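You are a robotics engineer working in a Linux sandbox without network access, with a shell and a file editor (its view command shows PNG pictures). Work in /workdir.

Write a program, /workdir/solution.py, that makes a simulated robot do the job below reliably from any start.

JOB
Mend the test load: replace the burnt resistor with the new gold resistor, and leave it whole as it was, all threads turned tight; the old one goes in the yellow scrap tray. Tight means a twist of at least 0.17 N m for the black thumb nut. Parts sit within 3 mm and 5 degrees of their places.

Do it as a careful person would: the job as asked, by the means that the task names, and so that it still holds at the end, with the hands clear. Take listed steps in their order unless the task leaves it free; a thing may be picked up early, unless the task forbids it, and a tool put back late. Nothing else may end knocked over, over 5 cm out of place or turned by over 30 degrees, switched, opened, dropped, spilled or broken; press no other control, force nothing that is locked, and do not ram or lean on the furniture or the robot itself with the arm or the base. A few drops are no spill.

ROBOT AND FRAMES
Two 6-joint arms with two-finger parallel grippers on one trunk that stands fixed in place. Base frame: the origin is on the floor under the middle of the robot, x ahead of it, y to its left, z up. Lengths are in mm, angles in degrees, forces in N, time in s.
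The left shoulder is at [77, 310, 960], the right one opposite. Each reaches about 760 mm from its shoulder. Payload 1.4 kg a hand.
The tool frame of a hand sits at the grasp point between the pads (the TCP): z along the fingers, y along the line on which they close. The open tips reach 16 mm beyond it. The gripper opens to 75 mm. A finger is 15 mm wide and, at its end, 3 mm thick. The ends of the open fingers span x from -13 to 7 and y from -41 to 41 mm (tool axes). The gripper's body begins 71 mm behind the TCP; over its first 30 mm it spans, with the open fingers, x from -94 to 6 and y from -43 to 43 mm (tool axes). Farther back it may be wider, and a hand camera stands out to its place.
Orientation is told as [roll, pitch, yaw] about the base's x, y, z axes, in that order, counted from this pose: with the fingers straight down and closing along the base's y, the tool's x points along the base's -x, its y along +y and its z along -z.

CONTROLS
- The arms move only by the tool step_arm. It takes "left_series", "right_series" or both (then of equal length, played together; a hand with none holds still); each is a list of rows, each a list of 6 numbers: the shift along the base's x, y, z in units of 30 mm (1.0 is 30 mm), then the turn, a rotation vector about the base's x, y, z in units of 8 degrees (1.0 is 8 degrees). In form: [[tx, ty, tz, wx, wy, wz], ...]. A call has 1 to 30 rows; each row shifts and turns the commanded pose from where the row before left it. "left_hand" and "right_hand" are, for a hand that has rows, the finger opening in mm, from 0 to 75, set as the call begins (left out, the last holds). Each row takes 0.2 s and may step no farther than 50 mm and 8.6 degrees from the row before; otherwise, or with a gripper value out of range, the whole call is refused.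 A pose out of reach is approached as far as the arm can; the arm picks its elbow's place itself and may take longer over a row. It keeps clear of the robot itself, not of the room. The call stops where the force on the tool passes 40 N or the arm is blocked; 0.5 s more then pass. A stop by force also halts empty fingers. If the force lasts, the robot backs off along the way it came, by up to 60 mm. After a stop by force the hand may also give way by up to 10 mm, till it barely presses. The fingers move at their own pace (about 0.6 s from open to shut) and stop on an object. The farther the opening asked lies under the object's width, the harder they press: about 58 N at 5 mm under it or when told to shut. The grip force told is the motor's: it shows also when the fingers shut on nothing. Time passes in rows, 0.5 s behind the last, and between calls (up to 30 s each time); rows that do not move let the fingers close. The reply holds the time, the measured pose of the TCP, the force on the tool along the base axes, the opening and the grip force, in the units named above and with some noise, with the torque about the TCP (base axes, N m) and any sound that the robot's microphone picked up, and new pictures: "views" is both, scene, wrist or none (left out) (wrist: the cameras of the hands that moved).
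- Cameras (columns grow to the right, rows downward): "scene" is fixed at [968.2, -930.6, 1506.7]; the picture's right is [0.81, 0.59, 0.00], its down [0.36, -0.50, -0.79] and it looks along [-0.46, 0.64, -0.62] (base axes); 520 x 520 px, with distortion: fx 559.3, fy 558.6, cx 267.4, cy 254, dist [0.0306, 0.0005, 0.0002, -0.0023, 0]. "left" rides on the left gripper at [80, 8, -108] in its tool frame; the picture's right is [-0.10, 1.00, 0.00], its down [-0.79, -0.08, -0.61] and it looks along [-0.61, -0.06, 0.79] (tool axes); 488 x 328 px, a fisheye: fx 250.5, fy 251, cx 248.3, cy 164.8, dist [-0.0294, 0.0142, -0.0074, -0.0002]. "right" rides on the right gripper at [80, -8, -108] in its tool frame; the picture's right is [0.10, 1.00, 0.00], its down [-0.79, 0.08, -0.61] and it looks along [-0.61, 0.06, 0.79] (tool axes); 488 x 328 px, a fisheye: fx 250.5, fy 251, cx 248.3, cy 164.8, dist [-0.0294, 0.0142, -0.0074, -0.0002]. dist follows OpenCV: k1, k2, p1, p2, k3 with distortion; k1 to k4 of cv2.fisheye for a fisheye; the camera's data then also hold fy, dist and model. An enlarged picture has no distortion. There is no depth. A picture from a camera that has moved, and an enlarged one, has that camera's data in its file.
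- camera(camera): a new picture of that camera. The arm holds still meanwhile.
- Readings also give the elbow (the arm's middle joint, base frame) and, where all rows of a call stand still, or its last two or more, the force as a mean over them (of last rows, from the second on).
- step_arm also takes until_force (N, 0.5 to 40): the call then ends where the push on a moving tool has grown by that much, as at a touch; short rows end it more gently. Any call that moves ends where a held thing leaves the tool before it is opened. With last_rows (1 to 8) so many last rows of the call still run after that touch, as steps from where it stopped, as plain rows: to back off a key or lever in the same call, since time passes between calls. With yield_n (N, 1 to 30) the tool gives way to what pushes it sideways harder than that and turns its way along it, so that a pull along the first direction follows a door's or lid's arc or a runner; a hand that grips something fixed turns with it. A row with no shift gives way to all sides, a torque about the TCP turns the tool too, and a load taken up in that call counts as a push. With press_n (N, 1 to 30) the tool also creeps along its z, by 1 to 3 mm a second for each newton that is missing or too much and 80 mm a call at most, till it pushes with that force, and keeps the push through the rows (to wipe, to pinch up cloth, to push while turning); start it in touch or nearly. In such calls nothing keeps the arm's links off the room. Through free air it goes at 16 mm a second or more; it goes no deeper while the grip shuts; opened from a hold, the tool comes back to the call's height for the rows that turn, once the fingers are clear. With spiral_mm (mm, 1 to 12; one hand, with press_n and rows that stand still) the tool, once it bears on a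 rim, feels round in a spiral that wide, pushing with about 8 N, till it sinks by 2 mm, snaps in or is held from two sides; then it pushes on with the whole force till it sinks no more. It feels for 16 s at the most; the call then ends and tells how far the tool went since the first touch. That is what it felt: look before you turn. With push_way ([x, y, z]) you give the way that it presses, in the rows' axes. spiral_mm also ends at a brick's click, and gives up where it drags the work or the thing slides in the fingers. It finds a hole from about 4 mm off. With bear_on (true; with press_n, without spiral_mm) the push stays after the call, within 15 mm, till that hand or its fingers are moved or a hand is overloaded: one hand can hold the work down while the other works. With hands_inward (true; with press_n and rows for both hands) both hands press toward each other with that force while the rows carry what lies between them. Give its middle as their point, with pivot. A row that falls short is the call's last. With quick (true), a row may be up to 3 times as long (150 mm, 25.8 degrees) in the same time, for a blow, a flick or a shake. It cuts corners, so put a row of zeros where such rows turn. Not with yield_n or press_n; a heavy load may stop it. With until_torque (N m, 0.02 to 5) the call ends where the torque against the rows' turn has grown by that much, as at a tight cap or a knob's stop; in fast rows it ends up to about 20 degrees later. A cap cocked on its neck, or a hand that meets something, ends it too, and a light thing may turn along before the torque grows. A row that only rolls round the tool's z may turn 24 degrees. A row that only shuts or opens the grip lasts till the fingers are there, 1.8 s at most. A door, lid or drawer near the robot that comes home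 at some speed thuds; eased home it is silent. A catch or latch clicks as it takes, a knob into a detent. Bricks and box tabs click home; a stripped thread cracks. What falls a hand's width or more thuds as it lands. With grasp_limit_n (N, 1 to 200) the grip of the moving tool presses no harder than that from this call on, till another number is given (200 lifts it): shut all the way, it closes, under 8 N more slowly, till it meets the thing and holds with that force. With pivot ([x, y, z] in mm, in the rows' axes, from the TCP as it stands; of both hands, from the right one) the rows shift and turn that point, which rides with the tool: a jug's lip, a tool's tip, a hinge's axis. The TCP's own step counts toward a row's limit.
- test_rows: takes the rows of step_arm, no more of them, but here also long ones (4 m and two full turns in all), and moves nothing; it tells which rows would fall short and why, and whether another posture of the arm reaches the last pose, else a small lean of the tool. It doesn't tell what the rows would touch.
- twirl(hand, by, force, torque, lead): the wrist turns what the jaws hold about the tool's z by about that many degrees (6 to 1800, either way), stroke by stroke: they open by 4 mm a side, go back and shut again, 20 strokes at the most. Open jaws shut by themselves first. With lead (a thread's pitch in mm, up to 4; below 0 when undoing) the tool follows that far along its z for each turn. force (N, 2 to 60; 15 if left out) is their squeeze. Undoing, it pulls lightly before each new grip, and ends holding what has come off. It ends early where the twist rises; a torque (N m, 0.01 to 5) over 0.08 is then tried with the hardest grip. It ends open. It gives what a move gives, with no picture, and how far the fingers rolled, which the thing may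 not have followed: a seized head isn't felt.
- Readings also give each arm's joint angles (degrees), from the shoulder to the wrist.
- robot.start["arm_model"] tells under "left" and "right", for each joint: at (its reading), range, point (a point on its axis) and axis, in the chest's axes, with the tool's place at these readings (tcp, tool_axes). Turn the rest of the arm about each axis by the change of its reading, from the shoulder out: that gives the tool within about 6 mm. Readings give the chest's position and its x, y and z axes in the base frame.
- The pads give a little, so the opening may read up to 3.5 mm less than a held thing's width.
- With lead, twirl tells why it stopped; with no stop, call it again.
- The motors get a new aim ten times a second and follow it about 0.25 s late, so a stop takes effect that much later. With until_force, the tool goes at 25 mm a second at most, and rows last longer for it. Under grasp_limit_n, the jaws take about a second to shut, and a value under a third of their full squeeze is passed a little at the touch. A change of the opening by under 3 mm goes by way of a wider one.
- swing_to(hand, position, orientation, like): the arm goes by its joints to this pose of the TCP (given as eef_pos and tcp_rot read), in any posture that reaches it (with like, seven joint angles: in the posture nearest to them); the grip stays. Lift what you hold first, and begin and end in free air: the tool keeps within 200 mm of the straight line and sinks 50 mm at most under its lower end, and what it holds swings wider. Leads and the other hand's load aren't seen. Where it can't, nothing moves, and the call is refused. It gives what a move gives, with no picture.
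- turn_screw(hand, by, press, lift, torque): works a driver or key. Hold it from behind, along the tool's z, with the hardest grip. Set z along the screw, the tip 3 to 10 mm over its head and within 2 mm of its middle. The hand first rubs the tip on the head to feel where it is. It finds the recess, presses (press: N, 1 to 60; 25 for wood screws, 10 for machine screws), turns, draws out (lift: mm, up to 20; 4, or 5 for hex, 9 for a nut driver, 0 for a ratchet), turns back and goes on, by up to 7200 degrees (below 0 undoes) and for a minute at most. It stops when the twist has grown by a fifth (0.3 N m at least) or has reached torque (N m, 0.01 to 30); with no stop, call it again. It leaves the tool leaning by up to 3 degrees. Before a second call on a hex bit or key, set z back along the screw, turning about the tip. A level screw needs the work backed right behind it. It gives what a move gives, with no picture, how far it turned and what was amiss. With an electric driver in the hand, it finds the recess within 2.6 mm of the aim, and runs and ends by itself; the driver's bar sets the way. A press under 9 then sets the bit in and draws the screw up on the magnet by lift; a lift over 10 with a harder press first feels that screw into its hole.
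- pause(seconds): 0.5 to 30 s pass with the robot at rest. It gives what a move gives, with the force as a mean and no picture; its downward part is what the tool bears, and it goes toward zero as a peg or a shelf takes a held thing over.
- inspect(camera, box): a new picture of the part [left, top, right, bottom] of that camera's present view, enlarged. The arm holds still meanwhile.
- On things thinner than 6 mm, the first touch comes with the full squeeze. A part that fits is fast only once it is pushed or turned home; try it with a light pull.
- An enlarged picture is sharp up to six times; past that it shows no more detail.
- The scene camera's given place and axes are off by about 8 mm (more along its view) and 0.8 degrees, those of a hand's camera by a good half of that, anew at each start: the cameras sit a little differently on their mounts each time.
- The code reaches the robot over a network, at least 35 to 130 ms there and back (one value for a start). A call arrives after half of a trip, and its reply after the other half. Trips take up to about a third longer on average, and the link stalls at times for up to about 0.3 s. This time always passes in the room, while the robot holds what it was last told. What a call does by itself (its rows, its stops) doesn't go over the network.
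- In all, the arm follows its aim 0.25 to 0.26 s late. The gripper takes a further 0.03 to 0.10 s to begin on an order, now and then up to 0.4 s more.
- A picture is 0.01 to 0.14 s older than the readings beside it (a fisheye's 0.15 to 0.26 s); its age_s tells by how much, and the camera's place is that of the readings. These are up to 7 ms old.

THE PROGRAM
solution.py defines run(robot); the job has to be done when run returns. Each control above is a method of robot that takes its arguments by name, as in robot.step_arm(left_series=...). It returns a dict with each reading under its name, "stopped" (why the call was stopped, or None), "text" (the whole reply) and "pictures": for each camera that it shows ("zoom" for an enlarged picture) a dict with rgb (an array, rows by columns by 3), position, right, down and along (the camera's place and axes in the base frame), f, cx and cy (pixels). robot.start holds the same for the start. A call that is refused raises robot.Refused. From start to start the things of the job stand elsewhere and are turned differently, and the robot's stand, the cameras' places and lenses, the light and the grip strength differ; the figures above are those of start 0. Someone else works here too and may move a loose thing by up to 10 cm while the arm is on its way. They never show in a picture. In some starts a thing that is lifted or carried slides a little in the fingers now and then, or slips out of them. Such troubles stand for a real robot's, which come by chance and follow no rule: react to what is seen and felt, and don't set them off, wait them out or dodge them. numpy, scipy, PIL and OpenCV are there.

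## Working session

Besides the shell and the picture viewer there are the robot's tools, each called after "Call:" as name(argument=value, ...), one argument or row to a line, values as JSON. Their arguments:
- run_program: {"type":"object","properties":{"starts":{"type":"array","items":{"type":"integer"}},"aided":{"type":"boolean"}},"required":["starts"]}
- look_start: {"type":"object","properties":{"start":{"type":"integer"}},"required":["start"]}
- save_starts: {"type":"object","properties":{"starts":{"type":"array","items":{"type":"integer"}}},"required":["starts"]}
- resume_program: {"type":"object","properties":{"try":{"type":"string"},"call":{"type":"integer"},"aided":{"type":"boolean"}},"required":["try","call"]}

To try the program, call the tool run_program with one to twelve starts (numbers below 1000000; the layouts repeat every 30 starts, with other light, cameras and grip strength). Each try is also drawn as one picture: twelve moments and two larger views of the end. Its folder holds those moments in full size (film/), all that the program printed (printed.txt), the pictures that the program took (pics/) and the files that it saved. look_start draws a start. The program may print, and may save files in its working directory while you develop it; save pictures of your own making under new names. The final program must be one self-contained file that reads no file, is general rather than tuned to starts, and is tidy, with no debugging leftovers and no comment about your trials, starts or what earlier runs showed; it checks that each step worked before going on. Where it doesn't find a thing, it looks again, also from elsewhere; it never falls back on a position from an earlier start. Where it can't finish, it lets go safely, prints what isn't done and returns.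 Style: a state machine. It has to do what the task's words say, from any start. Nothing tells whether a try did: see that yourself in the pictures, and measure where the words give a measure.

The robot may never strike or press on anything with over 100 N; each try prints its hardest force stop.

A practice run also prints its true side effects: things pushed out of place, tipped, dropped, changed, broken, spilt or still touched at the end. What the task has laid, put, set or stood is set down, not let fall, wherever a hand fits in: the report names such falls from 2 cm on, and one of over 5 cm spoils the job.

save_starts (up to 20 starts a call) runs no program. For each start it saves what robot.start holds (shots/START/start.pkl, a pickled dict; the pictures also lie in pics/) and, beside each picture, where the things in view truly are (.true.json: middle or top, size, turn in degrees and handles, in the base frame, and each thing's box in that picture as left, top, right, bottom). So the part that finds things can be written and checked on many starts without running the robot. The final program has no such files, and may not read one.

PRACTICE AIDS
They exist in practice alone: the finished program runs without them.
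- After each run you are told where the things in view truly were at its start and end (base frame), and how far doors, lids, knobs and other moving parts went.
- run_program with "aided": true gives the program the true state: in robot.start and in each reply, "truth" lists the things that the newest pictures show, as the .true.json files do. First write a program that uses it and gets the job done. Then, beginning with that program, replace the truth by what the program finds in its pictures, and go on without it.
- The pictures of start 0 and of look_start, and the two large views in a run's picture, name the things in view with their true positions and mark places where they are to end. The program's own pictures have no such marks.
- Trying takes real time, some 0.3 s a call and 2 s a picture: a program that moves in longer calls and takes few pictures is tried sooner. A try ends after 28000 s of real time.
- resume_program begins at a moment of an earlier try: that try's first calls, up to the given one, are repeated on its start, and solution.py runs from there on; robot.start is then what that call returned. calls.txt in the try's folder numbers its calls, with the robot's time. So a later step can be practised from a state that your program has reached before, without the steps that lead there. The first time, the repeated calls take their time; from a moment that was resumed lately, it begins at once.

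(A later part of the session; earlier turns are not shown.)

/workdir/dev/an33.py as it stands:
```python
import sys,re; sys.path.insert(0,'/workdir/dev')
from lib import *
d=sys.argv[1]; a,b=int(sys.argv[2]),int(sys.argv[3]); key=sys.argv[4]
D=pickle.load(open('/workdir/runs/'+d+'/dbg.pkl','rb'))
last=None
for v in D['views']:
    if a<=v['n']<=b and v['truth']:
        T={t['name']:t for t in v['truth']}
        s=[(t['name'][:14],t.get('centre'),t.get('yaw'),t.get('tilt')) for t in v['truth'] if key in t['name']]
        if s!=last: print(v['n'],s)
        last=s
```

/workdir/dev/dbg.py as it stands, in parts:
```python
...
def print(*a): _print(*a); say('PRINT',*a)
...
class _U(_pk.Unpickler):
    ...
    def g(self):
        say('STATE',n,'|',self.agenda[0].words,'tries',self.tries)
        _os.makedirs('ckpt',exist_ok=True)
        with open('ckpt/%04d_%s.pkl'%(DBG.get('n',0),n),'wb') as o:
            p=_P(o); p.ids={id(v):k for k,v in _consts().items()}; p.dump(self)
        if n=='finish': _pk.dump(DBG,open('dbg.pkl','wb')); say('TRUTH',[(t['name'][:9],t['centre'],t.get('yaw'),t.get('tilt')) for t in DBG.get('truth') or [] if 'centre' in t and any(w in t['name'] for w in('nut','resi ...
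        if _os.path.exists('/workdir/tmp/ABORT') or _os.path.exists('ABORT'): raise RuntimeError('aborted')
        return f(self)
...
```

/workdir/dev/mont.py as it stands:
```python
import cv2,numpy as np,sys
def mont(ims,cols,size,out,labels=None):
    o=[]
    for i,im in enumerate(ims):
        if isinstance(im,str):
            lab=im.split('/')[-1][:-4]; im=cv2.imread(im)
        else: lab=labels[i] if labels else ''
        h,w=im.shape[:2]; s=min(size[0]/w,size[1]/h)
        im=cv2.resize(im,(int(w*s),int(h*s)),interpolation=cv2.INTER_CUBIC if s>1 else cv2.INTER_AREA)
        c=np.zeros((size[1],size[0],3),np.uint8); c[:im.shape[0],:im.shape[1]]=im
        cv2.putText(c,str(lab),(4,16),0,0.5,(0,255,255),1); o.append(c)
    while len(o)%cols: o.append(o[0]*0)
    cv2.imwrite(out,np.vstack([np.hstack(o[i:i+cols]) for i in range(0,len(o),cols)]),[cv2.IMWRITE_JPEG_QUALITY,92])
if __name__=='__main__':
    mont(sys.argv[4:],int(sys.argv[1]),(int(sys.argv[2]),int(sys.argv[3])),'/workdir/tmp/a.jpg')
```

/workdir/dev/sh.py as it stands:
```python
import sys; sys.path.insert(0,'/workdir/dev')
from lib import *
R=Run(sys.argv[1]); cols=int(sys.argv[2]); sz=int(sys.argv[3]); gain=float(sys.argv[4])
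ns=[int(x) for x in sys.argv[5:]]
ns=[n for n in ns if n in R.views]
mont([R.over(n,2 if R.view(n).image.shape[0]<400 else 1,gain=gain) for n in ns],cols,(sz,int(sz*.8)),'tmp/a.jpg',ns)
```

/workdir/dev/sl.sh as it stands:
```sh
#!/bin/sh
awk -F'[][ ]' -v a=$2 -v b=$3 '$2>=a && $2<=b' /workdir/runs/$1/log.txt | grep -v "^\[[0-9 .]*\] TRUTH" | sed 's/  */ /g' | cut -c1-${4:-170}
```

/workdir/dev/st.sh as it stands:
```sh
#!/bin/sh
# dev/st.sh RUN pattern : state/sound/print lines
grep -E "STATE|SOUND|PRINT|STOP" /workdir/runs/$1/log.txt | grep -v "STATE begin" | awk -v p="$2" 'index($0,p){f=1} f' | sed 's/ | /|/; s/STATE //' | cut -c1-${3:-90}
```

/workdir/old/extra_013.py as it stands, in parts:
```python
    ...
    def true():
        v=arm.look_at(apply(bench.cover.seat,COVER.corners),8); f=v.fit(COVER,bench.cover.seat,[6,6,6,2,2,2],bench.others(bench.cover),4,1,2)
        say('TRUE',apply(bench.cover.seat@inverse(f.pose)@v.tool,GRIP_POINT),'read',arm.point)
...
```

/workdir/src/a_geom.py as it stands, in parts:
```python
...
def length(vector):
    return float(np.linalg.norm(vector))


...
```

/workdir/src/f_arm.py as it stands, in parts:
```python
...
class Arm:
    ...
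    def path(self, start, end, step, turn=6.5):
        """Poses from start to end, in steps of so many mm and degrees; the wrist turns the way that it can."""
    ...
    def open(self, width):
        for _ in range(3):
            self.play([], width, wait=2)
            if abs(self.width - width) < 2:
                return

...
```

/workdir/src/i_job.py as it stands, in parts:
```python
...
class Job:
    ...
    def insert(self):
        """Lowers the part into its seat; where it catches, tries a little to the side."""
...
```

```bash
cd /workdir; dev/st.sh 014_start3 "take off the left" 130 | head -24;  dev/st.sh 014_start3 "fit the left" 130 | head -30
```

```text
[19 24.5] take_out|take off the left thumb nut tries 0.25
[24 29.6] unscrew|take off the left thumb nut tries 0.25
[74 156.6] carry|take off the left thumb nut tries 0.25
[76 161.2] set_down|take off the left thumb nut tries 0.25
[86 170.2] let_go|take off the left thumb nut tries 0.25
[89 173.9] take_out|take off the left thumb nut tries 0.5
[91 175.9] finish|take off the left thumb nut tries 0.5
[91 175.9] take_out|take off the right thumb nut tries 0.25
[96 182.0] unscrew|take off the right thumb nut tries 0.25
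[154 318.4] carry|take off the right thumb nut tries 0.25
[156 322.2] set_down|take off the right thumb nut tries 0.25
[165 330.2] let_go|take off the right thumb nut tries 0.25
[168 334.0] take_out|take off the right thumb nut tries 0.5
[170 336.0] finish|take off the right thumb nut tries 0.5
[170 336.0] take_out|take off the cover tries 0.25
[175 341.8] plan_hold|take off the cover tries 0.25
[175 341.8] approach|take off the cover tries 0.25
[180 348.6] grasp|take off the cover tries 0.25
[186 356.9] lift|take off the cover tries 0.25
[192 363.0] carry|take off the cover tries 0.25
[194 367.5] set_down|take off the cover tries 0.25
[202 374.6] let_go|take off the cover tries 0.25
[205 378.3] take_out|take off the cover tries 0.5
[207 380.9] finish|take off the cover tries 0.5
[465 693.6] put_in|fit the left thumb nut tries 0.25
[467 697.7] approach|fit the left thumb nut tries 0.25
[472 704.0] grasp|fit the left thumb nut tries 0.25
[477 711.5] lift|fit the left thumb nut tries 0.25
[481 715.8] carry|fit the left thumb nut tries 0.25
[482 715.8] start_thread|fit the left thumb nut tries 0.25
[519 763.9] let_go|fit the left thumb nut tries 0.25
[522 767.6] put_in|fit the left thumb nut tries 0.5
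[525 772.2] run_down|fit the left thumb nut tries 0.5
[565 885.6] PRINT Could not fit the left thumb nut: the fingers lost the nut
[565 885.6] recover|fit the left thumb nut tries 1.5
[566 886.7] STOP stopped in row 2 (left hand): the held thing left the tool; the commanded pose is now the measured one
[566 886.7] PRINT Could not fit the left thumb nut: the arm was stopped: stopped in row 2 (left hand): the held thing left the too
[566 886.7] recover|fit the left thumb nut tries 2.5
[568 889.5] put_in|fit the left thumb nut tries 2.75
[571 894.1] run_down|fit the left thumb nut tries 2.75
[590 933.2] tighten|fit the left thumb nut tries 2.75
[598 942.1] finish|fit the left thumb nut tries 2.75
[598 942.1] put_in|fit the right thumb nut tries 0.25
[600 946.0] approach|fit the right thumb nut tries 0.25
[605 951.7] grasp|fit the right thumb nut tries 0.25
[610 959.0] lift|fit the right thumb nut tries 0.25
[614 963.4] carry|fit the right thumb nut tries 0.25
[615 963.4] start_thread|fit the right thumb nut tries 0.25
[655 1012.9] let_go|fit the right thumb nut tries 0.25
[658 1016.6] put_in|fit the right thumb nut tries 0.5
[661 1020.2] run_down|fit the right thumb nut tries 0.5
[714 1151.3] tighten|fit the right thumb nut tries 0.5
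[723 1161.2] finish|fit the right thumb nut tries 0.5
[723 1161.2] withdraw|take the hand clear tries 0.25
```

```bash
cd /workdir; dev/sl.sh 014_start25 943 960 200;  python dev/an33.py 014_start25 935 960 nut | cut -c1-200; dev/sl.sh 014_start3 556 598 200; python dev/an33.py 014_start3 520 600 nut | cut -c1-200
```

```text
[943 1239.4] let_go.relax at [ 0.1 73.5 73.7] [-72. 23. -0.] err [-0. -1.3 0.5 -0. 0.1 -0. ] F [-1.2 0.3 -1.9] M [0.04 0.06 0.02] w 22.5 33.5
[944 1240.6] let_go.open at [ 1.3 73.9 74.8] [-72. 23. -0.] err [ 1.2 -0.9 1.6 -0. 0. -0. ] F [-4.4 0.8 -0.6] M [0.01 0. 0.01] w 43.6 0.1
[945 1242.2] let_go.go at [ 0.9 72.5 103.2] [-72. 23. -0.] err [-0.3 -1.4 -1.7 0. 0.2 -0.2] F [ 0.8 0.5 -2.1] M [-0.01 0. 0. ] w 43.6 0.0
[945 1242.2] STATE begin | fit the left thumb nut tries 0.25
[945 1242.2] STATE put_in | fit the left thumb nut tries 0.5
[946 1245.6] travel.go at [-53.5 82.5 154.6] [-12. 16. -0.] err [ 0.1 -1.7 3.1 -0.1 -0.3 0.1] F [ 6.6 -1.6 2. ] M [-0.05 -0.03 -0.07] w 43.6 0.0
[947 1245.6] fit COVER [-0.87 -2.04 53.56] [ 0.01 -0.15 0.02] d [-0.87 -2.04 1.56] sup 0.99 391
[948 1245.6] fit NUT [ 0.73 73.1 59.37] [ -1. 0.62 -132.82] d [ 0.6 0.53 -2.04] sup 0.72 73
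[948 1245.6] STATE run_down | fit the left thumb nut tries 0.5
[949 1249.6] travel.go at [ -0.8 69.9 104.6] [48. 22. -0.] err [-0.1 -1.4 1.9 0. -0.3 -0.1] F [-4.7 1.9 -1.4] M [-0.03 -0.01 0. ] w 43.6 0.2
[950 1249.6] fit COVER [-0.06 0.25 50.88] [ 0. 0.17 -0.21] d [-0.06 0.25 -1.12] sup 0.98 397
[951 1250.8] measure.go at [ 0.5 70.7 78.7] [48. 22. -0.] err [ 1.2 -0.7 1. -0.1 -0.2 -0.2] F [ 1.1 -0.8 1.4] M [0.02 0.03 0. ] w 43.6 0.1
[952 1250.8] fit COVER [ 0.68 2.05 51.35] [-0.05 0. 0.21] d [ 0.68 2.05 -0.65] sup 0.99 365
[953 1253.8] measure.go at [ 0.4 71.4 78.2] [-12. 22. -0.] err [ 1.2 0.1 0.5 -0.3 -0.1 0. ] F [ 3.7 -1.5 -1. ] M [0.05 0.05 0.02] w 43.6 0.0
[954 1253.8] fit COVER [ 0.57 -0.98 53.04] [-0.11 -0. -0.07] d [ 0.57 -0.98 1.04] sup 0.94 327
[955 1256.8] measure.go at [-0.2 71.4 79.3] [-72. 22. -0.] err [ 0.6 0.1 1.6 -0.4 0.2 0.1] F [ 2.4 -1.2 1.2] M [0.05 0.02 0.01] w 43.6 0.0
[956 1256.8] fit COVER [-1.26 -0.09 51.01] [0.24 0.05 0.1 ] d [-1.26 -0.09 -0.99] sup 0.96 283
[957 1261.6] measure.go at [ 0.3 71.5 79.9] [48. 22. -0.] err [ 0.3 -1. 2.4 0.1 -0.1 0.1] F [-5.6 3.3 -0.2] M [-0.04 -0.02 0. ] w 43.6 0.1
[958 1261.6] fit COVER [ 0.54 -0.15 52.12] [-0.11 -0.08 -0.13] d [ 0.54 -0.15 0.12] sup 0.98 358
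[959 1261.6] fit NUT [ 1.02 73.56 60.48] [-0.26 0.11 0.78] d [ 1.76 2.22 -0.08] sup 0.83 77
[959 1261.6] PRINT Could not fit the left thumb nut: the nut is not on its stud
[959 1261.6] STATE recover | fit the left thumb nut tries 1.5
[960 1263.0] recover.relax at [ 0.8 70.4 81. ] [48. 22. -0.] err [ 1.1 -1.2 1.1 0. -0.1 -0. ] F [-3.5 1.9 -0.6] M [ 0.01 -0.02 -0.02] w 43.6 0.0
937 [('black thumb nu', [510.0, 171.0, 868.0], -89.0, 0), ('black thumb nu', [558.0, 227.0, 815.0], 12.0, 0)]
941 [('black thumb nu', [510.0, 170.0, 873.0], -91.0, 1), ('black thumb nu', [558.0, 227.0, 815.0], 12.0, 0)]
947 [('black thumb nu', [510.0, 171.0, 868.0], -91.0, 0), ('black thumb nu', [558.0, 227.0, 815.0], 12.0, 0)]
[556 856.4] run_down.back at [-0.4 70.8 70.7] [71. 22. 0.] err [-0.6 -1. 2.5 0.4 -0.1 0. ] F [-4.3 2.6 -0.4] M [-0.06 0.04 0.01] w 39.5 0.1
[557 856.4] fit COVER [-0.66 -1.34 52.43] [-0.02 0.01 -0.05] d [-0.66 -1.34 0.43] sup 0.93 337
[558 857.6] run_down.go at [ 1.2 71.4 70.5] [71. 22. 0.] err [ 1. -0.4 2.3 0.3 -0. 0.1] F [-2.9 1.8 0.1] M [0. 0. 0.] w 39.5 0.1
[559 862.0] run_down.stroke at [ 1.4 74.4 69.2] [-109. 22. -0.] err [1. 1.1 2.3 0.3 0.1 0.3] F [-4.4 0.5 1.1] M [0.06 0.04 0.05] w 22.9 14.5
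[560 865.0] run_down.back at [ 0.2 70.6 68.8] [71. 22. 0.] err [-0. -1.2 1.1 0.4 0.1 0.1] F [-4.2 1.9 -0.7] M [-0.03 0.02 -0.01] w 39.7 0.0
[561 869.6] run_down.stroke at [ 1.6 75.3 68. ] [-109. 22. -0.] err [1.2 1.9 1.7 0.3 0.1 0.2] F [-4.4 1.4 0.7] M [ 0.08 -0.1 0.08] w 22.7 14.6
[562 872.6] run_down.back at [-0.2 71.1 68.8] [71. 22. -0.] err [-0.4 -0.7 1.6 0.2 -0.1 0. ] F [-3.7 2.2 -0.1] M [ 0. 0.02 -0.03] w 39.8 0.1
[563 877.1] run_down.stroke at [ 1.7 75.7 66.8] [-109. 22. -0.] err [1.3 2.2 1. 0.5 0.1 0.2] F [-4.7 0.7 -0.4] M [0.13 0.12 0.07] w 22.8 15.6
[564 880.1] run_down.back at [ 0.2 71.1 68.4] [70. 22. 0.] err [-0. -0.6 1.8 0.2 0.1 -0.3] F [-3.4 3. 0.1] M [-0.02 -0.02 -0.05] w 40.0 0.1
[565 885.6] run_down.stroke at [-3.2 60.5 69.6] [-109. 26. -0.] err [ -3.3 -12.3 3.8 -3.7 1.4 -0.3] F [-5.6 -3.3 1.4] M [ 0.05 -0.08 -0.03] w 13.3 3.8
[565 885.6] PRINT Could not fit the left thumb nut: the fingers lost the nut
[565 885.6] STATE recover | fit the left thumb nut tries 1.5
[566 886.7] STOP stopped in row 2 (left hand): the held thing left the tool; the commanded pose is now the measured one
[566 886.7] PRINT Could not fit the left thumb nut: the arm was stopped: stopped in row 2 (left hand): the held thing left the tool; the commanded pose is now the measured one
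[566 886.7] STATE recover | fit the left thumb nut tries 2.5
[567 887.7] recover.relax at [-4.7 56.6 71.6] [-109. 27. -0.] err [ 0. -0. -0.1 0.1 -0. 0. ] F [ 3.2 -0.7 0.6] M [-0.03 0.01 -0.01] w 0.1 0.1
[568 889.5] recover.go at [ -5.1 57.1 122.1] [-109. 27. -1.] err [-0.3 0.5 0.5 0.2 0.4 -0.1] F [ 0.3 0.3 -1. ] M [-0.03 -0.01 -0.04] w 0.1 0.1
[568 889.5] STATE begin | fit the left thumb nut tries 2.5
[568 889.5] STATE put_in | fit the left thumb nut tries 2.75
[569 894.1] travel.go at [-51.3 91.3 146.1] [-19. 7. 0.] err [0.5 1.5 0.6 0.3 0.6 0.1] F [-2.8 0.2 -1.4] M [-0.06 -0.04 -0.04] w 0.1 0.1
[570 894.1] fit COVER [ 0.47 2.25 50.75] [-0.25 0.19 -0.75] d [ 0.47 2.25 -1.25] sup 0.99 383
[571 894.1] fit NUT [-0.31 72.72 55.83] [-0.46 0.36 0.69] d [-0.53 0.98 0.33] sup 0.72 47
[571 894.1] STATE run_down | fit the left thumb nut tries 2.75
[572 899.2] travel.go at [ 0.3 72. 97.3] [71. 22. -0.] err [ 0. 0.3 0.4 -0.1 -0.1 -0.1] F [-3.4 1.9 0.1] M [-0.04 0. -0.05] w 44.4 0.1
[573 899.2] fit COVER [-1.89 -1.65 52.6 ] [ 0.13 -0.24 -0.3 ] d [-1.89 -1.65 0.6 ] sup 0.94 373
[574 900.5] measure.go at [ 0.9 72.3 70.9] [71. 22. -0.] err [ 0.7 0.7 -1. -0.3 -0.1 -0.1] F [0.1 1.4 1.4] M [-0.05 0.05 -0.01] w 44.4 0.1
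[575 900.5] fit COVER [ 0.21 -0.03 51.82] [ 0.09 -0.03 0.11] d [ 0.21 -0.03 -0.18] sup 0.92 338
[576 904.3] measure.go at [ 0.9 73. 72.2] [-19. 22. -0.] err [ 0.7 1.3 0.3 -0.2 0.1 -0.2] F [-3.8 1.1 -0.6] M [-0.01 -0.04 -0.02] w 44.4 0.1
[577 904.3] fit COVER [ 2.78 0.36 53.66] [-0.27 -0.01 0.1 ] d [2.78 0.36 1.66] sup 0.97 316
[578 908.1] measure.go at [ 0.8 73.7 72.4] [-109. 22. -0.] err [0.6 1.9 0.5 0.2 0. 0.2] F [-3.9 0.2 -0.6] M [0.02 0.04 0.04] w 44.4 0.0
[579 908.1] fit COVER [-2. 0.64 50.62] [0.09 0.14 0.14] d [-2. 0.64 -1.38] sup 0.93 294
[580 914.8] measure.go at [ 0. 70.7 72.5] [71. 22. 0.] err [ 0.3 0. 0.6 -0. 0. 0.1] F [-3. 1.7 -0.7] M [-0.01 0.03 -0.02] w 44.4 0.0
[581 914.8] fit COVER [-1.01 -1.09 51.78] [ 0.13 -0.15 -0.31] d [-1.01 -1.09 -0.22] sup 0.91 334
[582 914.8] fit NUT [-0.16 71.38 56.07] [-0.68 0.08 0.18] d [-0.38 -0.36 1.29] sup 0.67 69
[583 914.8] fit COVER [-0. 0.03 52.01] [ 0.01 0.01 -0. ] d [-0. 0.03 0.01] sup 0.91 334
[584 916.6] run_down.go at [ 0.9 71.9 65.9] [71. 22. -0.] err [ 0.6 0.2 -1. -0.2 -0.2 -0.2] F [ 0.8 -0.2 0.4] M [-0.04 0. 0.01] w 44.4 0.1
[585 922.2] run_down.stroke at [ 1.4 74.3 66.8] [-109. 22. -0.] err [0.6 1.5 0.4 0.1 0.3 0.2] F [-5.4 0.9 0.1] M [ 0.08 -0.16 0.04] w 22.8 13.3
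[586 925.2] run_down.back at [ 0.5 73. 67.1] [71. 22. 0.] err [0.3 1.2 0.7 0. 0. 0.1] F [-5.4 1.4 -1.2] M [ 0.01 -0.04 -0.03] w 39.8 0.0
[587 930.3] run_down.stroke at [ 0.6 72.3 67.1] [-109. 22. -0.] err [-0.2 -0.5 0.9 -0.3 0.5 0.3] F [-5.5 -0.1 -0.9] M [ 0.04 -0.19 0.06] w 22.7 12.7
[588 933.2] run_down.back at [-0.1 71.8 67.2] [71. 22. 0.] err [-0.3 0.1 1.1 -0.2 0.1 -0.3] F [-4.5 2.1 -0.6] M [-0.05 0.01 -0.03] w 39.9 0.1
[589 933.2] fit COVER [ 1.36 0.64 51.3 ] [0.26 0.12 1. ] d [ 1.36 0.64 -0.7 ] sup 0.95 340
[590 933.2] fit NUT [ 0.75 73.64 54.72] [-0.21 -0.05 0.79] d [ 0.53 1.91 -0.28] sup 0.86 77
[590 933.2] STATE tighten | fit the left thumb nut tries 2.75
[591 933.2] fit COVER [-1.29 -0.47 52.85] [-0.21 0.06 -0.85] d [-1.29 -0.47 0.85] sup 0.93 335
[592 934.8] g.tighten at [ 1.8 72.9 65.6] [65. 22. -0.] err [ 1.2 1.1 -0.6 -0.2 -0.2 -0.2] F [ 2.4 -0.3 -0.5] M [0. 0.02 0.03] w 39.9 0.1
[592 934.8] twist 0.041 [([411.0, 172.0, 863.0], 48.0, 0), ([461.0, 232.0, 815.0], -100.0, 0)]
[593 936.8] tighten.shut at [ 0.7 73.6 65.6] [65. 22. 0.] err [ 0.1 1.9 -0.6 -0.1 0. 0. ] F [-0.5 -0.5 -0.4] M [ 0.14 -0.14 0.1 ] w 22.8 52.9
[594 937.6] g.tighten at [ 0.6 73.6 65.7] [61. 22. -1.] err [-0.2 1.8 -0.7 -0.4 -0.3 1.9] F [ 4.3 -2.9 0.1] M [0.34 0.08 0.47] w 22.8 53.6
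[594 937.6] twist 0.492 [([411.0, 172.0, 863.0], 44.0, 0), ([461.0, 232.0, 815.0], -100.0, 0)]
[595 938.4] g.tighten at [ 0.5 73.7 65.7] [55. 22. -0.] err [-0.5 1.8 -0.8 -0.3 -0.3 2.4] F [ 4. -3.5 2.5] M [0.32 0.21 0.58] w 22.8 53.0
[595 938.4] twist 0.602 [([411.0, 172.0, 863.0], 38.0, 0), ([461.0, 232.0, 815.0], -100.0, 0)]
[596 939.4] tighten.relax at [ 0.4 73.6 65.5] [55. 22. -0.] err [-0.1 -0.1 -0.2 0. 0.1 0.1] F [ 0.4 -0.5 -0.1] M [0.13 0.05 0.12] w 22.8 52.7
[597 940.5] tighten.open at [ 0.7 73.7 65.7] [55. 22. -0.] err [ 0.2 -0. -0. -0. 0. 0.1] F [ 0.1 -0.1 0.6] M [ 0. -0.01 0.01] w 43.5 0.1
[598 942.1] tighten.go at [ 2.1 74. 106.9] [56. 22. -1.] err [ 1.4 0.3 1.3 -0.2 -0.2 0.2] F [ 0.5 -0.5 -1.6] M [-0.02 -0.01 0. ] w 43.5 0.1
[598 942.1] STATE finish | fit the left thumb nut tries 2.75
[598 942.1] STATE begin | fit the right thumb nut tries 0
[598 942.1] STATE put_in | fit the right thumb nut tries 0.25
524 [('black thumb nu', [411.0, 172.0, 868.0], -105.0, 0), ('black thumb nu', [461.0, 232.0, 815.0], -100.0, 0)]
547 [('black thumb nu', [411.0, 172.0, 866.0], -100.0, 0), ('black thumb nu', [461.0, 232.0, 815.0], -100.0, 0)]
557 [('black thumb nu', [411.0, 172.0, 864.0], -92.0, 0), ('black thumb nu', [461.0, 232.0, 815.0], -100.0, 0)]
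570 [('black thumb nu', [411.0, 172.0, 863.0], 50.0, 0), ('black thumb nu', [461.0, 232.0, 815.0], -100.0, 0)]
589 [('black thumb nu', [411.0, 172.0, 863.0], 48.0, 0), ('black thumb nu', [461.0, 232.0, 815.0], -100.0, 0)]
600 [('black thumb nu', [411.0, 172.0, 863.0], 38.0, 0), ('black thumb nu', [461.0, 232.0, 815.0], -100.0, 0)]
```

```bash
cd /workdir; python dev/sh.py 014_start25 2 600 2 948 959 975 991
```

```text
(no output)
```

View /workdir/tmp/a.jpg

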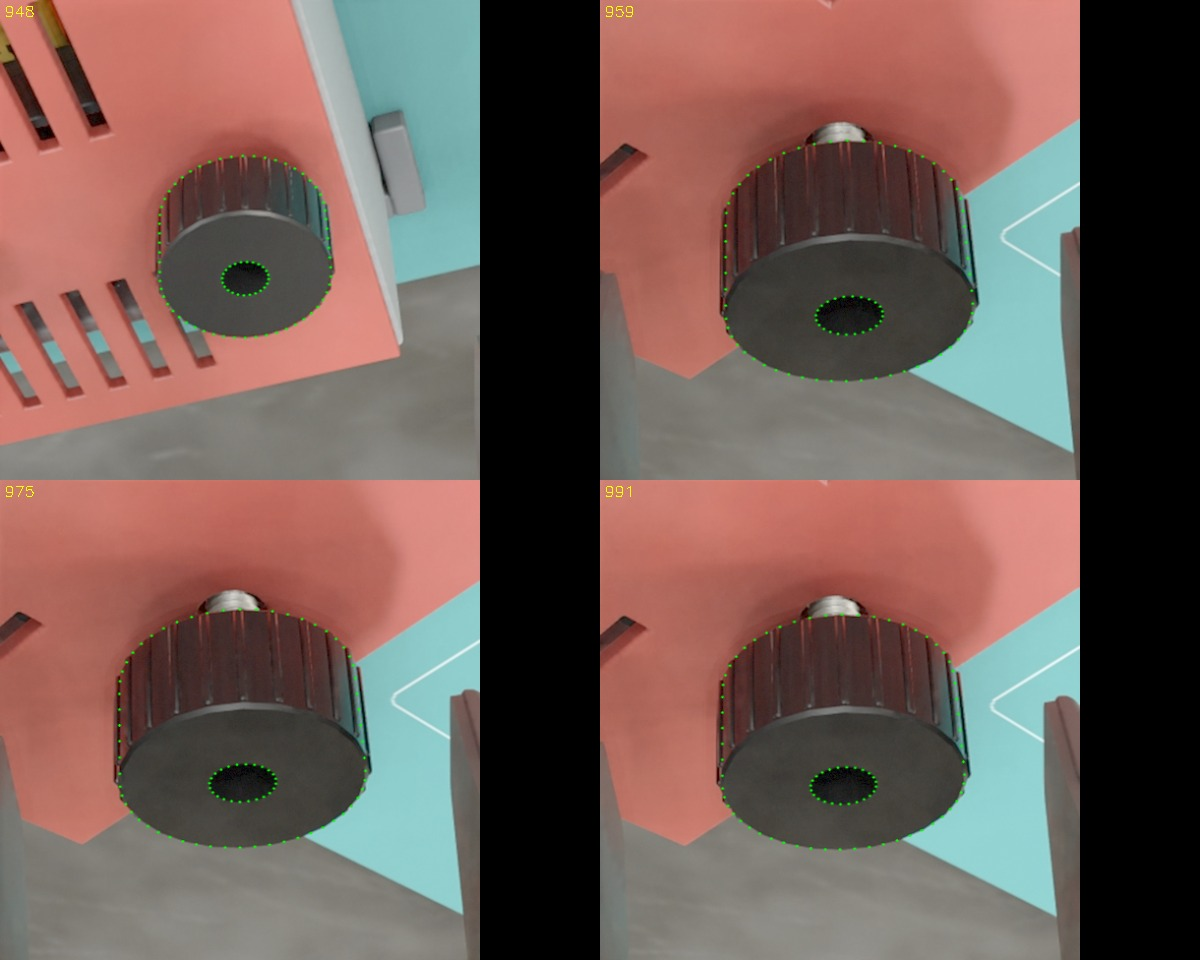

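```bash
cd /workdir; dev/st.sh 014_start7 "take off the right" 150 | head -64; grep -h twist runs/014_start{22,29,3}/log.txt | cut -c1-120
```

```text
[93 179.7] take_out|take off the right thumb nut tries 0.25
[98 185.6] unscrew|take off the right thumb nut tries 0.25
[164 334.1] carry|take off the right thumb nut tries 0.25
[166 338.1] set_down|take off the right thumb nut tries 0.25
[175 346.4] let_go|take off the right thumb nut tries 0.25
[178 350.2] take_out|take off the right thumb nut tries 0.5
[180 352.4] finish|take off the right thumb nut tries 0.5
[180 352.4] take_out|take off the cover tries 0.25
[185 358.3] plan_hold|take off the cover tries 0.25
[185 358.3] approach|take off the cover tries 0.25
[190 365.2] grasp|take off the cover tries 0.25
[197 375.5] lift|take off the cover tries 0.25
[203 381.6] carry|take off the cover tries 0.25
[205 386.1] set_down|take off the cover tries 0.25
[213 393.4] let_go|take off the cover tries 0.25
[216 397.2] take_out|take off the cover tries 0.5
[218 399.2] finish|take off the cover tries 0.5
[218 399.2] find_burnt|find the burnt resistor tries 0.25
[220 403.2] finish|find the burnt resistor tries 0.25
[220 403.2] take_out|take out the heat sink tries 0.25
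[225 409.3] plan_hold|take out the heat sink tries 0.25
[225 409.3] approach|take out the heat sink tries 0.25
[230 417.8] grasp|take out the heat sink tries 0.25
[236 427.1] lift|take out the heat sink tries 0.25
[246 437.5] carry|take out the heat sink tries 0.25
[248 442.5] set_down|take out the heat sink tries 0.25
[256 449.7] let_go|take out the heat sink tries 0.25
[259 453.6] take_out|take out the heat sink tries 0.5
[261 455.8] finish|take out the heat sink tries 0.5
[261 455.8] read_labels|read the labels tries 0.25
[263 458.8] finish|read the labels tries 0.25
[263 458.8] scrap|put the burnt resistor in the scrap tray tries 0.25
[265 461.5] plan_hold|put the burnt resistor in the scrap tray tries 0.25
[265 461.5] approach|put the burnt resistor in the scrap tray tries 0.25
[270 469.3] grasp|put the burnt resistor in the scrap tray tries 0.25
[275 476.7] lift|put the burnt resistor in the scrap tray tries 0.25
[277 477.9] SOUND pop|['heard: pop']
[283 483.6] carry|put the burnt resistor in the scrap tray tries 0.25
[284 485.4] STOP stopped in row 7 (left hand): the held thing left the tool; the commanded pose is now the measured one
[284 485.4] PRINT Could not put the burnt resistor in the scrap tray: the arm was stopped: stopped in row 7 (left hand): the held thing left the tool;
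[284 485.4] recover|put the burnt resistor in the scrap tray tries 1.25
[288 490.2] scrap|put the burnt resistor in the scrap tray tries 1.5
[294 496.7] plan_hold|put the burnt resistor in the scrap tray tries 1.5
[294 496.7] approach|put the burnt resistor in the scrap tray tries 1.5
[297 500.0] PRINT Could not put the burnt resistor in the scrap tray: the burnt resistor does not show where it should be
[297 500.0] recover|put the burnt resistor in the scrap tray tries 2.5
[299 502.5] scrap|put the burnt resistor in the scrap tray tries 2.75
[308 511.2] plan_hold|put the burnt resistor in the scrap tray tries 2.75
[308 511.2] approach|put the burnt resistor in the scrap tray tries 2.75
[313 518.2] grasp|put the burnt resistor in the scrap tray tries 2.75
[318 525.4] lift|put the burnt resistor in the scrap tray tries 2.75
[322 529.9] carry|put the burnt resistor in the scrap tray tries 2.75
[325 536.1] set_down|put the burnt resistor in the scrap tray tries 2.75
[333 543.6] let_go|put the burnt resistor in the scrap tray tries 2.75
[336 547.4] scrap|put the burnt resistor in the scrap tray tries 3.0
[340 551.2] finish|put the burnt resistor in the scrap tray tries 3.0
[340 551.2] put_in|fit the new resistor tries 0.25
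[342 554.4] approach|fit the new resistor tries 0.25
[347 560.7] grasp|fit the new resistor tries 0.25
[352 567.9] lift|fit the new resistor tries 0.25
[356 572.3] carry|fit the new resistor tries 0.25
[358 575.6] insert|fit the new resistor tries 0.25
[375 592.4] press_home|fit the new resistor tries 0.25
[380 597.4] PRINT Could not fit the new resistor: the resistor does not snap in
[667 998.3]    twist 0.110 [([411.0, 222.0, 863.0], 64.0, 0), ([335.0, 316.0, 815.0], 47.0, 0)]
[669 1001.0]    twist 0.447 [([411.0, 222.0, 863.0], 60.0, 0), ([335.0, 316.0, 815.0], 47.0, 0)]
[670 1001.8]    twist 0.537 [([411.0, 222.0, 863.0], 56.0, 0), ([335.0, 316.0, 815.0], 47.0, 0)]
[788 1218.2]    twist 0.056 [([411.0, 222.0, 863.0], 56.0, 0), ([410.0, 78.0, 863.0], 61.0, 0)]
[790 1221.0]    twist 0.081 [([411.0, 222.0, 863.0], 56.0, 0), ([410.0, 78.0, 863.0], 62.0, 0)]
[791 1221.8]    twist 0.359 [([411.0, 222.0, 863.0], 56.0, 0), ([410.0, 78.0, 863.0], 60.0, 0)]
[792 1222.5]    twist 0.456 [([411.0, 222.0, 863.0], 56.0, 0), ([410.0, 78.0, 863.0], 56.0, 0)]
[607 933.2]    twist 0.022 [([361.0, 222.0, 863.0], 54.0, 0), ([355.0, 324.0, 815.0], 15.0, 0)]
[609 935.9]    twist 0.484 [([361.0, 222.0, 863.0], 51.0, 0), ([355.0, 324.0, 815.0], 15.0, 0)]
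[610 936.7]    twist 0.555 [([361.0, 222.0, 863.0], 45.0, 0), ([355.0, 324.0, 815.0], 15.0, 0)]
[723 1147.6]    twist 0.019 [([361.0, 222.0, 863.0], 45.0, 0), ([360.0, 78.0, 863.0], 48.0, 0)]
[725 1150.3]    twist 0.438 [([361.0, 222.0, 863.0], 45.0, 0), ([360.0, 78.0, 863.0], 45.0, 0)]
[726 1151.1]    twist 0.563 [([361.0, 222.0, 863.0], 45.0, 0), ([360.0, 78.0, 863.0], 39.0, 0)]
[592 934.8]    twist 0.041 [([411.0, 172.0, 863.0], 48.0, 0), ([461.0, 232.0, 815.0], -100.0, 0)]
[594 937.6]    twist 0.492 [([411.0, 172.0, 863.0], 44.0, 0), ([461.0, 232.0, 815.0], -100.0, 0)]
[595 938.4]    twist 0.602 [([411.0, 172.0, 863.0], 38.0, 0), ([461.0, 232.0, 815.0], -100.0, 0)]
[716 1152.9]    twist 0.040 [([411.0, 172.0, 863.0], 38.0, 0), ([410.0, 28.0, 863.0], -93.0, 0)]
[718 1155.7]    twist 0.262 [([411.0, 172.0, 863.0], 38.0, 0), ([410.0, 28.0, 863.0], -93.0, 0)]
[719 1156.5]    twist 0.481 [([411.0, 172.0, 863.0], 38.0, 0), ([410.0, 28.0, 863.0], -97.0, 0)]
[720 1157.2]    twist 0.507 [([411.0, 172.0, 863.0], 38.0, 0), ([410.0, 28.0, 863.0], -102.0, 0)]
```

```bash
cd /workdir; cat > dev/an34.py <<'E'
import sys,re; sys.path.insert(0,'/workdir/dev')
from lib import *
# things that moved while the hand was far from both ends
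for d in sorted(glob.glob('/workdir/runs/%s_start*'%sys.argv[1])):
    D=pickle.load(open(d+'/dbg.pkl','rb')); C=D['calls']
    P=np.array([r.get('left_eef_pos',[np.nan]*3) for k,kw,r in C])
    last={}
    for v in D['views']:
        T=[t for t in v['truth'] or [] if 'centre' in t]
        names=[t['name'] for t in T]
        for t in T:
            if names.count(t['name'])>1 or t['name'] in('gold resistor','black thumb nut'):
                continue
            c=np.array(t['centre']); k=t['name']
            if k in last and length(c-last[k][0])>3:
                seg=P[max(last[k][1]-2,0):v['n']]
                near=np.nanmin(np.linalg.norm(seg-last[k][0],axis=1))
                if near>35: print(d[-10:],k,last[k],'->',c,v['n'],'near',round(near))
            last[k]=(c,v['n'])
    G=[(v['n'],tuple(t['centre']),t['yaw'],t['tilt']) for v in D['views'] for t in v['truth'] or [] if t['name']=='gold resistor' and not 822<t['centre'][2]]
    seen=set(); print(d[-10:],[g for g in G if g[1:] not in seen and not seen.add(g[1:])][:5])
E
python dev/an34.py 014 | cut -c1-260
```

```text
014_start0 [(3, (545.0, 171.0, 816.0), -128.0, 14), (81, (545.0, 171.0, 816.0), -128.0, 13), (182, (546.0, 171.0, 816.0), -128.0, 13), (212, (546.0, 171.0, 816.0), -129.0, 13)]
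014_start1 [(3, (495.0, 137.0, 815.0), -34.0, 16), (40, (496.0, 137.0, 815.0), -34.0, 16), (50, (496.0, 137.0, 815.0), -34.0, 15), (135, (496.0, 137.0, 815.0), -33.0, 15)]
14_start10 [(2, (288.0, 320.0, 818.0), -78.0, 0)]
14_start13 red vented cover (array([458.,  51., 882.]), 217) -> [458. 392. 843.] 219 near 336
14_start13 [(3, (480.0, 242.0, 818.0), -38.0, 0)]
14_start22 test load case (array([410., 150., 835.]), 728) -> [411. 151. 838.] 732 near 100
14_start22 test load case (array([411., 151., 838.]), 732) -> [411. 150. 835.] 738 near 99
14_start22 [(2, (433.0, 295.0, 818.0), 89.0, 0), (321, (457.0, 318.0, 818.0), -92.0, 0)]
14_start24 [(3, (480.0, 297.0, 810.0), -91.0, 0)]
14_start25 red vented cover (array([509.,  98., 864.]), 937) -> [509.  97. 867.] 941 near 80
14_start25 red vented cover (array([509.,  97., 867.]), 941) -> [509.  99. 864.] 947 near 80
14_start25 [(2, (410.0, 36.0, 817.0), 72.0, 15), (155, (409.0, 36.0, 817.0), 72.0, 15), (185, (409.0, 36.0, 817.0), 71.0, 15), (191, (409.0, 35.0, 817.0), 71.0, 14), (369, (457.0, 586.0, 810.0), -90.0, 0)]
14_start29 black heat sink (array([361., 150., 844.]), 547) -> [361. 149. 847.] 551 near 81
14_start29 red vented cover (array([361., 148., 864.]), 547) -> [361. 147. 867.] 551 near 78
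14_start29 test load case (array([360., 149., 835.]), 547) -> [361. 149. 838.] 551 near 86
14_start29 black heat sink (array([361., 149., 847.]), 551) -> [361. 150. 844.] 557 near 81
14_start29 red vented cover (array([361., 147., 867.]), 551) -> [361. 149. 864.] 557 near 78
14_start29 test load case (array([361., 149., 838.]), 551) -> [361. 150. 835.] 557 near 85
14_start29 [(2, (312.0, 284.0, 818.0), 74.0, 0), (314, (284.0, 333.0, 818.0), -30.0, 0)]
014_start3 [(3, (323.0, 258.0, 818.0), 82.0, 0), (325, (469.0, 431.0, 810.0), -150.0, 0)]
014_start4 [(2, (430.0, 177.0, 818.0), 30.0, 0), (347, (424.0, 644.0, 810.0), -30.0, 0)]
014_start7 [(3, (354.0, 118.0, 818.0), -108.0, 0)]
014_start9 [(3, (505.0, 256.0, 814.0), -130.0, 11), (49, (505.0, 257.0, 814.0), -130.0, 11), (77, (505.0, 257.0, 814.0), -130.0, 10), (203, (505.0, 257.0, 814.0), -129.0, 10)]
```

```bash
cd /workdir; cat > dev/an35.py <<'E'
import sys,re; sys.path.insert(0,'/workdir/dev')
from lib import *
for d in sorted(glob.glob('/workdir/runs/%s_start*'%sys.argv[1])):
    s=int(d.split('start')[1]); 
    T0=json.load(open(glob.glob('/workdir/shots/%d/pics/*scene*.true.json'%s)[0]))
    T0=T0 if isinstance(T0,list) else list(T0.values())[0]
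    D=pickle.load(open(d+'/dbg.pkl','rb')); first={}
    for v in D['views']:
        for t in v['truth'] or []:
            if 'centre' in t and not (t['name']=='gold resistor' and t['centre'][2]>822): first.setdefault(t['name'],(t['centre'],v['n']))
    for t in T0:
        if 'centre' in t and t['name'] in first and not (t['name']=='gold resistor' and t['centre'][2]>822) and 'nut' not in t['name']:
            if length(np.subtract(t['centre'],first[t['name']][0]))>3: print(s,t['name'],t['centre'],first[t['name']])
E
python dev/an35.py 014 | cut -c1-200; cat dev/mock.py | head -120
```

```text
"""kinematic mock with oracle fits: checks logic, reach and clearances"""
import sys; sys.path.insert(0,'/workdir/dev')
from lib import *
import lib, tab, traceback
rng=np.random.default_rng(0)
class Ob:
    def __init__(s,name,shape,place,col): s.name,s.shape,s.place,s.col=name,shape,place,np.array(col,float); s.fixed=None; s.turns=0
class Mock:
    class Refused(Exception): pass
    def __init__(s,n,verbose=False):
        s.start=pickle.load(open(f'/workdir/shots/{n}/start.pkl','rb')); T=tab.truth(n); s.verbose=verbose
        c=np.array([t for t in T if t['name']=='red vented cover'][0]['centre']); s.W=W=flat(c[0],c[1],800)
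        g=[t for t in T if t['name']=='gold resistor' and t['centre'][2]!=826][0]; y=[t for t in T if t['name']=='yellow scrap tray']
        R=rot([0,0,g['yaw']+90])
        if g['tilt']>45: R=R@rot([90*(1 if n%4 else -1),0,0])
        elif g['tilt']:
            out=np.array([-1,0,0]) if g['centre'][0]-c[0]<-60 else np.array([1,0,0]) if g['centre'][0]-c[0]>60 else np.array([0,1,0])
            R=rot(np.cross(UP,out)*g['tilt'])@R
        G,K=(220,170,40),(30,30,30)
        s.obs=[Ob('nutL',NUT,W@flat(0,72,55),K),Ob('nutR',NUT,W@flat(0,-72,55),K),Ob('cover',COVER,W@flat(0,0,52),(210,70,60)),Ob('sink',SINK,W@flat(0,0,36),K),
               Ob('burnt',BURNT,W@flat(0,0,16),(60,48,35)),Ob('spare',RESISTOR,pose(np.array(g['centre'])-10*R[:,2],R),G),
               Ob('tray',Shape(TRAY.solids+[Prism(rectangle(0,0,120,90),0,4)]),flat(*y[0]['centre'][:2],808,y[0]['yaw']+90) if y else W@flat(0,-175,8),(230,200,30))]
        s.O={o.name:o for o in s.obs}
        for k in('nutL','nutR'): s.O[k].fixed='thread'
        s.O['burnt'].fixed='snap'
        s.static=[Ob('case',case_shape(()),W,(150,150,155)),Ob('board',BOARD,W,(80,170,165))]+[Ob('gold',RESISTOR,W@flat(0,y,16),G) for y in(-42,42)]
        s.ch={k:Chain(s.start,k) for k in('left','right')}; s.cmd={k:s.ch[k].tool.copy() for k in s.ch}; s.tool=dict(s.cmd); s.q={k:s.ch[k].zero.copy() for k in s.ch}
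        s.mount=inverse(s.ch['left'].tool)@camera_pose(s.start['pictures']['left']); s.w=75.; s.heard=None; s.held=None; s.t=0; s.n=0; s.pics=0; s.mz=0; s.bad=set(); s.mingap=(99,'')
        s.lens=View(s.start['pictures']['left'],0)
    def reply(s,**k):
        s.n+=1; r=dict(stopped=None,text='',clock=s.t,heard=s.heard,**k); s.heard=None
        for a in s.ch:
            T=s.tool[a]; y,l,ro=hand_angles(T); q=np.zeros(7); q[MOVING_JOINTS]=s.q[a]
            r.update({a+'_eef_pos':T[:3,3],a+'_tcp_rot':[ro,-l,y],a+'_joint angles':q,a+'_width':s.w,a+'_grip_force':20*(s.held is not None),a+'_wrist_force':[0,0,0],a+'_moment':[0,0,s.mz]})
        return r
    def support(s,o,P):
        L=inverse(s.W)@P; x,y=L[:2,3]
        if abs(x)<3 and o.name.startswith('nut') and abs(abs(y)-72)<3: return 861
        if abs(x)<3 and abs(y)<3: return 800+{'cover':52,'sink':36,'spare':16,'burnt':16}[o.name]
        if (abs((inverse(s.O['tray'].place)@P)[:2,3])<[57,42]).all(): return s.O['tray'].place[2,3]+4
        return 808 if abs(x+10)<85 and abs(y)<235 else 800
    def step_arm(s,left_series=None,right_series=None,left_hand=None,quick=False,grasp_limit_n=None):
        a='left' if left_series else 'right'; rows=np.array(left_series or right_series)*np.repeat([30,8],3)
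        assert len(rows)<=30
        if grasp_limit_n: s.lim=grasp_limit_n
        for r in rows:
            if length(r[:3])>50*(3 if quick else 1) or length(r[3:])>8.6*(3 if quick else 1): raise Exception(f'row too long {r}')
        if left_hand is not None:
            if left_hand>0 and s.held:
                o=s.held; s.held=None
                if not o.fixed:
                    p=Part('',o.shape,0,0); p.place=o.place; up=resting(p)[:3,2]; m=apply(o.place,o.shape.corners.mean(0)); ax=np.cross(up,UP)
                    if length(ax)>1e-6: o.place=about(m,unit(ax)*np.degrees(np.arcsin(length(ax))))@o.place
                    fall=apply(o.place,o.shape.corners)[:,2].min()-s.support(o,o.place); o.place=raised(o.place,-fall)
                    if fall>3: s.bad.add(f'fall {o.name} {fall:.0f}')
            if left_hand>0 or not s.held: s.w=left_hand
            if left_hand==0 and not s.held:
                T=s.tool['left']; g=apply(T,GRIP_POINT); o=min(s.obs[:6],key=lambda o:o.shape.gaps(apply(inverse(o.place),[g]))[0])
                if o.shape.gaps(apply(inverse(o.place),[g]))[0]<0:
                    s.held=o; s.rel=inverse(T)@o.place; s.w=np.ptp(apply(s.rel,o.shape.solids[-1].corners)[:,1])
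        for r in rows:
            s.t+=.2; old=s.tool[a]; s.cmd[a]=moved(s.cmd[a],r); qc=s.ch[a].solve(s.cmd[a],s.q[a]); T=s.ch[a].place(np.clip(s.q[a],qc-JOINT_DRAG*.9,qc+JOINT_DRAG*.9)); o=s.held if a=='left' else None
            if o:
                P=T@s.rel
                if o.fixed=='thread':
                    d=wrap(heading(T)-heading(old)); s.mz=0
                    o.turns+=d/360
                    if o.turns<0: s.mz=min(-o.turns*360*.0155,.9); o.turns=max(o.turns,-(.03 if s.lim<20 else .2))
                    z=855+np.clip(o.turns,0,6); side=length(P[:2,3]-o.place[:2,3])
                    if side>2.5: s.bad.add(f'nut pushed {side:.0f}')
                    o.place=flat(*o.place[:2,3],z)
                    if o.turns>6: o.fixed=None
                    else: T=raised(T,z-P[2,3])
                elif o.fixed=='snap':
                    if P[2,3]-816>3: o.fixed=None; s.heard='pop'
                    else: T=raised(T,816-P[2,3])
                if not o.fixed:
                    d=s.support(o,P)-apply(P,o.shape.corners)[:,2].min()
                    if d>0 and (d<25 and not(o.name=='spare' and s.support(o,P)==808 and tilt(P)>8 and tilt(P)<18)): T=raised(T,d)
                    o.place=T@s.rel
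                    if o.name.startswith('nut') and s.support(o,P)==861 and d>-.1 and wrap(heading(T)-heading(old))<-2: o.fixed='thread'; o.turns=6
                    if o.name=='spare' and s.support(o,P)==816 and d>2: o.fixed='snap'; s.heard='snap'
            q=s.ch[a].solve(T,s.q[a]); assert q is not None
            if (q<s.ch[a].limits[:,0]).any() or (q>s.ch[a].limits[:,1]).any(): s.bad.add('limit '+a)
            s.q[a]=q; s.tool[a]=T
            if a=='left':
                pts=apply(T,hand_probes(round(s.w))); pts=pts[pts[:,2]<900]
                if len(pts):
                    for b in s.obs+s.static:
                        if b is s.held: continue
                        g=b.shape.gaps(apply(inverse(b.place),pts)).min()
                        if g<s.mingap[0]: s.mingap=(round(g,1),b.name,s.n)
                    if pts[:,2].min()<800: s.bad.add('table')
        s.t+=.6
        return s.reply()
    def render(s,pic,size):
        C=s.tool['left']@s.mount; pic=dict(pic,position=C[:3,3],right=C[:3,0],down=C[:3,1],along=C[:3,2],rgb=np.zeros((*size,3),np.uint8))
        v=View(pic,s.w); v.camera=C; px=np.stack(np.meshgrid(np.arange(size[1]),np.arange(size[0])),-1).reshape(-1,2)
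        G=v.on_plane(px,800); D=G-v.eye; t=np.ones(len(px)); col=np.tile([90.,86,80],(len(px),1))
        for o in s.obs+s.static:
            back=inverse(o.place); e=apply(back,v.eye)
            for so in o.shape.solids:
                u=v.project(apply(o.place,Shape([so]).probes(30))); I=np.flatnonzero(((px>=u.min(0)-3)&(px<=u.max(0)+3)).all(1))
                d=D[I]@back[:3,:3].T; rate=d@so.planes[:,:3].T; out=so.planes[:,:3]@e+so.planes[:,3]; cr=-out/np.where(abs(rate)<1e-9,1e-9,rate)
                en=np.where(rate<0,cr,0).max(1); le=np.where(rate>=0,cr,9).min(1); hit=(en<le)&(en<t[I]); J=I[hit]; t[J]=en[hit]; col[J]=o.col
                if o.shape is RESISTOR:
                    p=e+d[hit]*en[hit,None]; ink=(p[:,2]>19.9)&(abs(p[:,1])<4)&(np.sin(p[:,0]*.6+(p[:,0]/14)**2+p[:,1]*.3)>.3)&(p[:,0]<12); col[J[ink]]*=.3
        pic['rgb']=col.reshape(*size,3).astype(np.uint8); s.pics+=1; return pic
    def camera(s,camera): return s.reply(pictures={camera:s.render(s.start['pictures']['left'],(328,488))})
    def inspect(s,camera,box):
        l=s.lens; assert box[2]>box[0] and box[3]>box[1] and min(box)>=0
        u=(np.array([[box[0],box[1]],[box[2],box[3]],[box[0],box[3]],[box[2],box[1]]])-l.centre)/l.focal; r=np.hypot(*u.T)[:,None]+1e-9; u=u/r*np.tan(np.minimum(r,1.1))
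        f=200/np.ptp(u,axis=0).max(); return s.reply(pictures={'zoom':s.render(dict(f=f,cx=-u[:,0].min()*f,cy=-u[:,1].min()*f),tuple((np.ptp(u,axis=0)*f+1).astype(int)[::-1]))})
def oracle(self,shape,guess,spread,others=(),search=0,turn=0,reach=1.5):
    M=lib.M; info=np.diag([100.]*6)
    if not shape.solids: return Fit(np.eye(4),1.,50,info)
    toV=self.camera@inverse(M.tool['left']@M.mount)
    if shape is STUD: return Fit(guess,.9,20,info)
    if len(shape.solids)>8: cands=[M.W]
    else: cands=[o.place for o in M.obs if o.shape is shape or (shape is BLOCK and o.name=='spare') or (shape is TRAY_OUTLINE and o.name=='tray')]Traceback (most recent call last):
  File "/workdir/dev/an35.py", line 11, in <module>
    for t in T0:
             ^^
TypeError: 'float' object is not iterable
```

```bash
cd /workdir; sed -i "s/^    T0=json.load.*/    import tab; T0=tab.truth(s)/; /T0=T0 if/d" dev/an35.py; python dev/an35.py 014 | cut -c1-200; sed -n 120,200p dev/mock.py; cat dev/mall.sh
```

```text
    else: cands=[o.place for o in M.obs if o.shape is shape or (shape is BLOCK and o.name=='spare') or (shape is TRAY_OUTLINE and o.name=='tray')]
    out=[]
    for P in cands:
        P=toV@P
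        if shape is NUT: alts=[P@flat(0,0,0,heading(guess)-heading(P))]
        elif shape is BLOCK: alts=[rolled(P,a,b) for a in(0,90,180,270) for b in(0,180)]
        else: alts=[P,P@flat(0,0,0,180)]
        out+=alts
    P=min(out,key=lambda P:length(difference(guess,P)))
    d=difference(guess,P); n=len(self.visible_edges(shape,P,others))
    if length(d[:3])>search+reach+12 or length(d[3:])>30: return Fit(guess,0.,0,info*0)
    return Fit(moved(P,rng.normal(0,1,6)*.05),.9,n,info)
View.fit=oracle
def one(n,verbose):
    M=lib.M=Mock(n); t0=time.time(); job=Job(M); trace=[]
    orig=job.finish
    for name in [k for k,f in vars(Job).items() if callable(f) and k in('approach','carry','let_go','recover','tighten')]:
        def w(f=getattr(job,name),name=name):
            r=f()
            if name=='carry': trace.append(f"{job.part.name[:5]}>{job.goal[:2,3].round().astype(int)}{heading(job.goal):.0f}/{hand_angles(job.goal@inverse(job.part.hold))[:2].round().astype(int)}")
            if name=='tighten': trace.append(f'swing{job.swing.high-job.swing.low:.0f}' if job.swing else '')
            if verbose: print(name,M.n,job.agenda[0].words)
            return r
        setattr(job,name,w)
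    try: job.run()
    except Exception: traceback.print_exc()
    L={o.name:inverse(M.W)@o.place for o in M.obs}
    print(n,'calls',M.n,'pics',M.pics,'t',round(M.t),'cpu',round(time.time()-t0),M.bad,M.mingap,'spare',L['spare'][:3,3].round(1),round(heading(L['spare'])),'nuts',[round(M.O[k].turns,2) for k in('nutL','nutR')]); print('   ',' '.join(trace),flush=True)
if __name__=='__main__':
    for n in sys.argv[1:]:
        if n!='v': one(int(n),'v' in sys.argv)
#!/bin/sh
cd /workdir; mkdir -p tmp/m; echo "$@" | tr ' ' '\n' | OMP_NUM_THREADS=1 xargs -P2 -I{} sh -c 'timeout 900 python dev/mock.py {} > tmp/m/{}.txt 2>&1'; for n in "$@"; do tail -n 12 tmp/m/$n.txt | cut -c1-420; done
```

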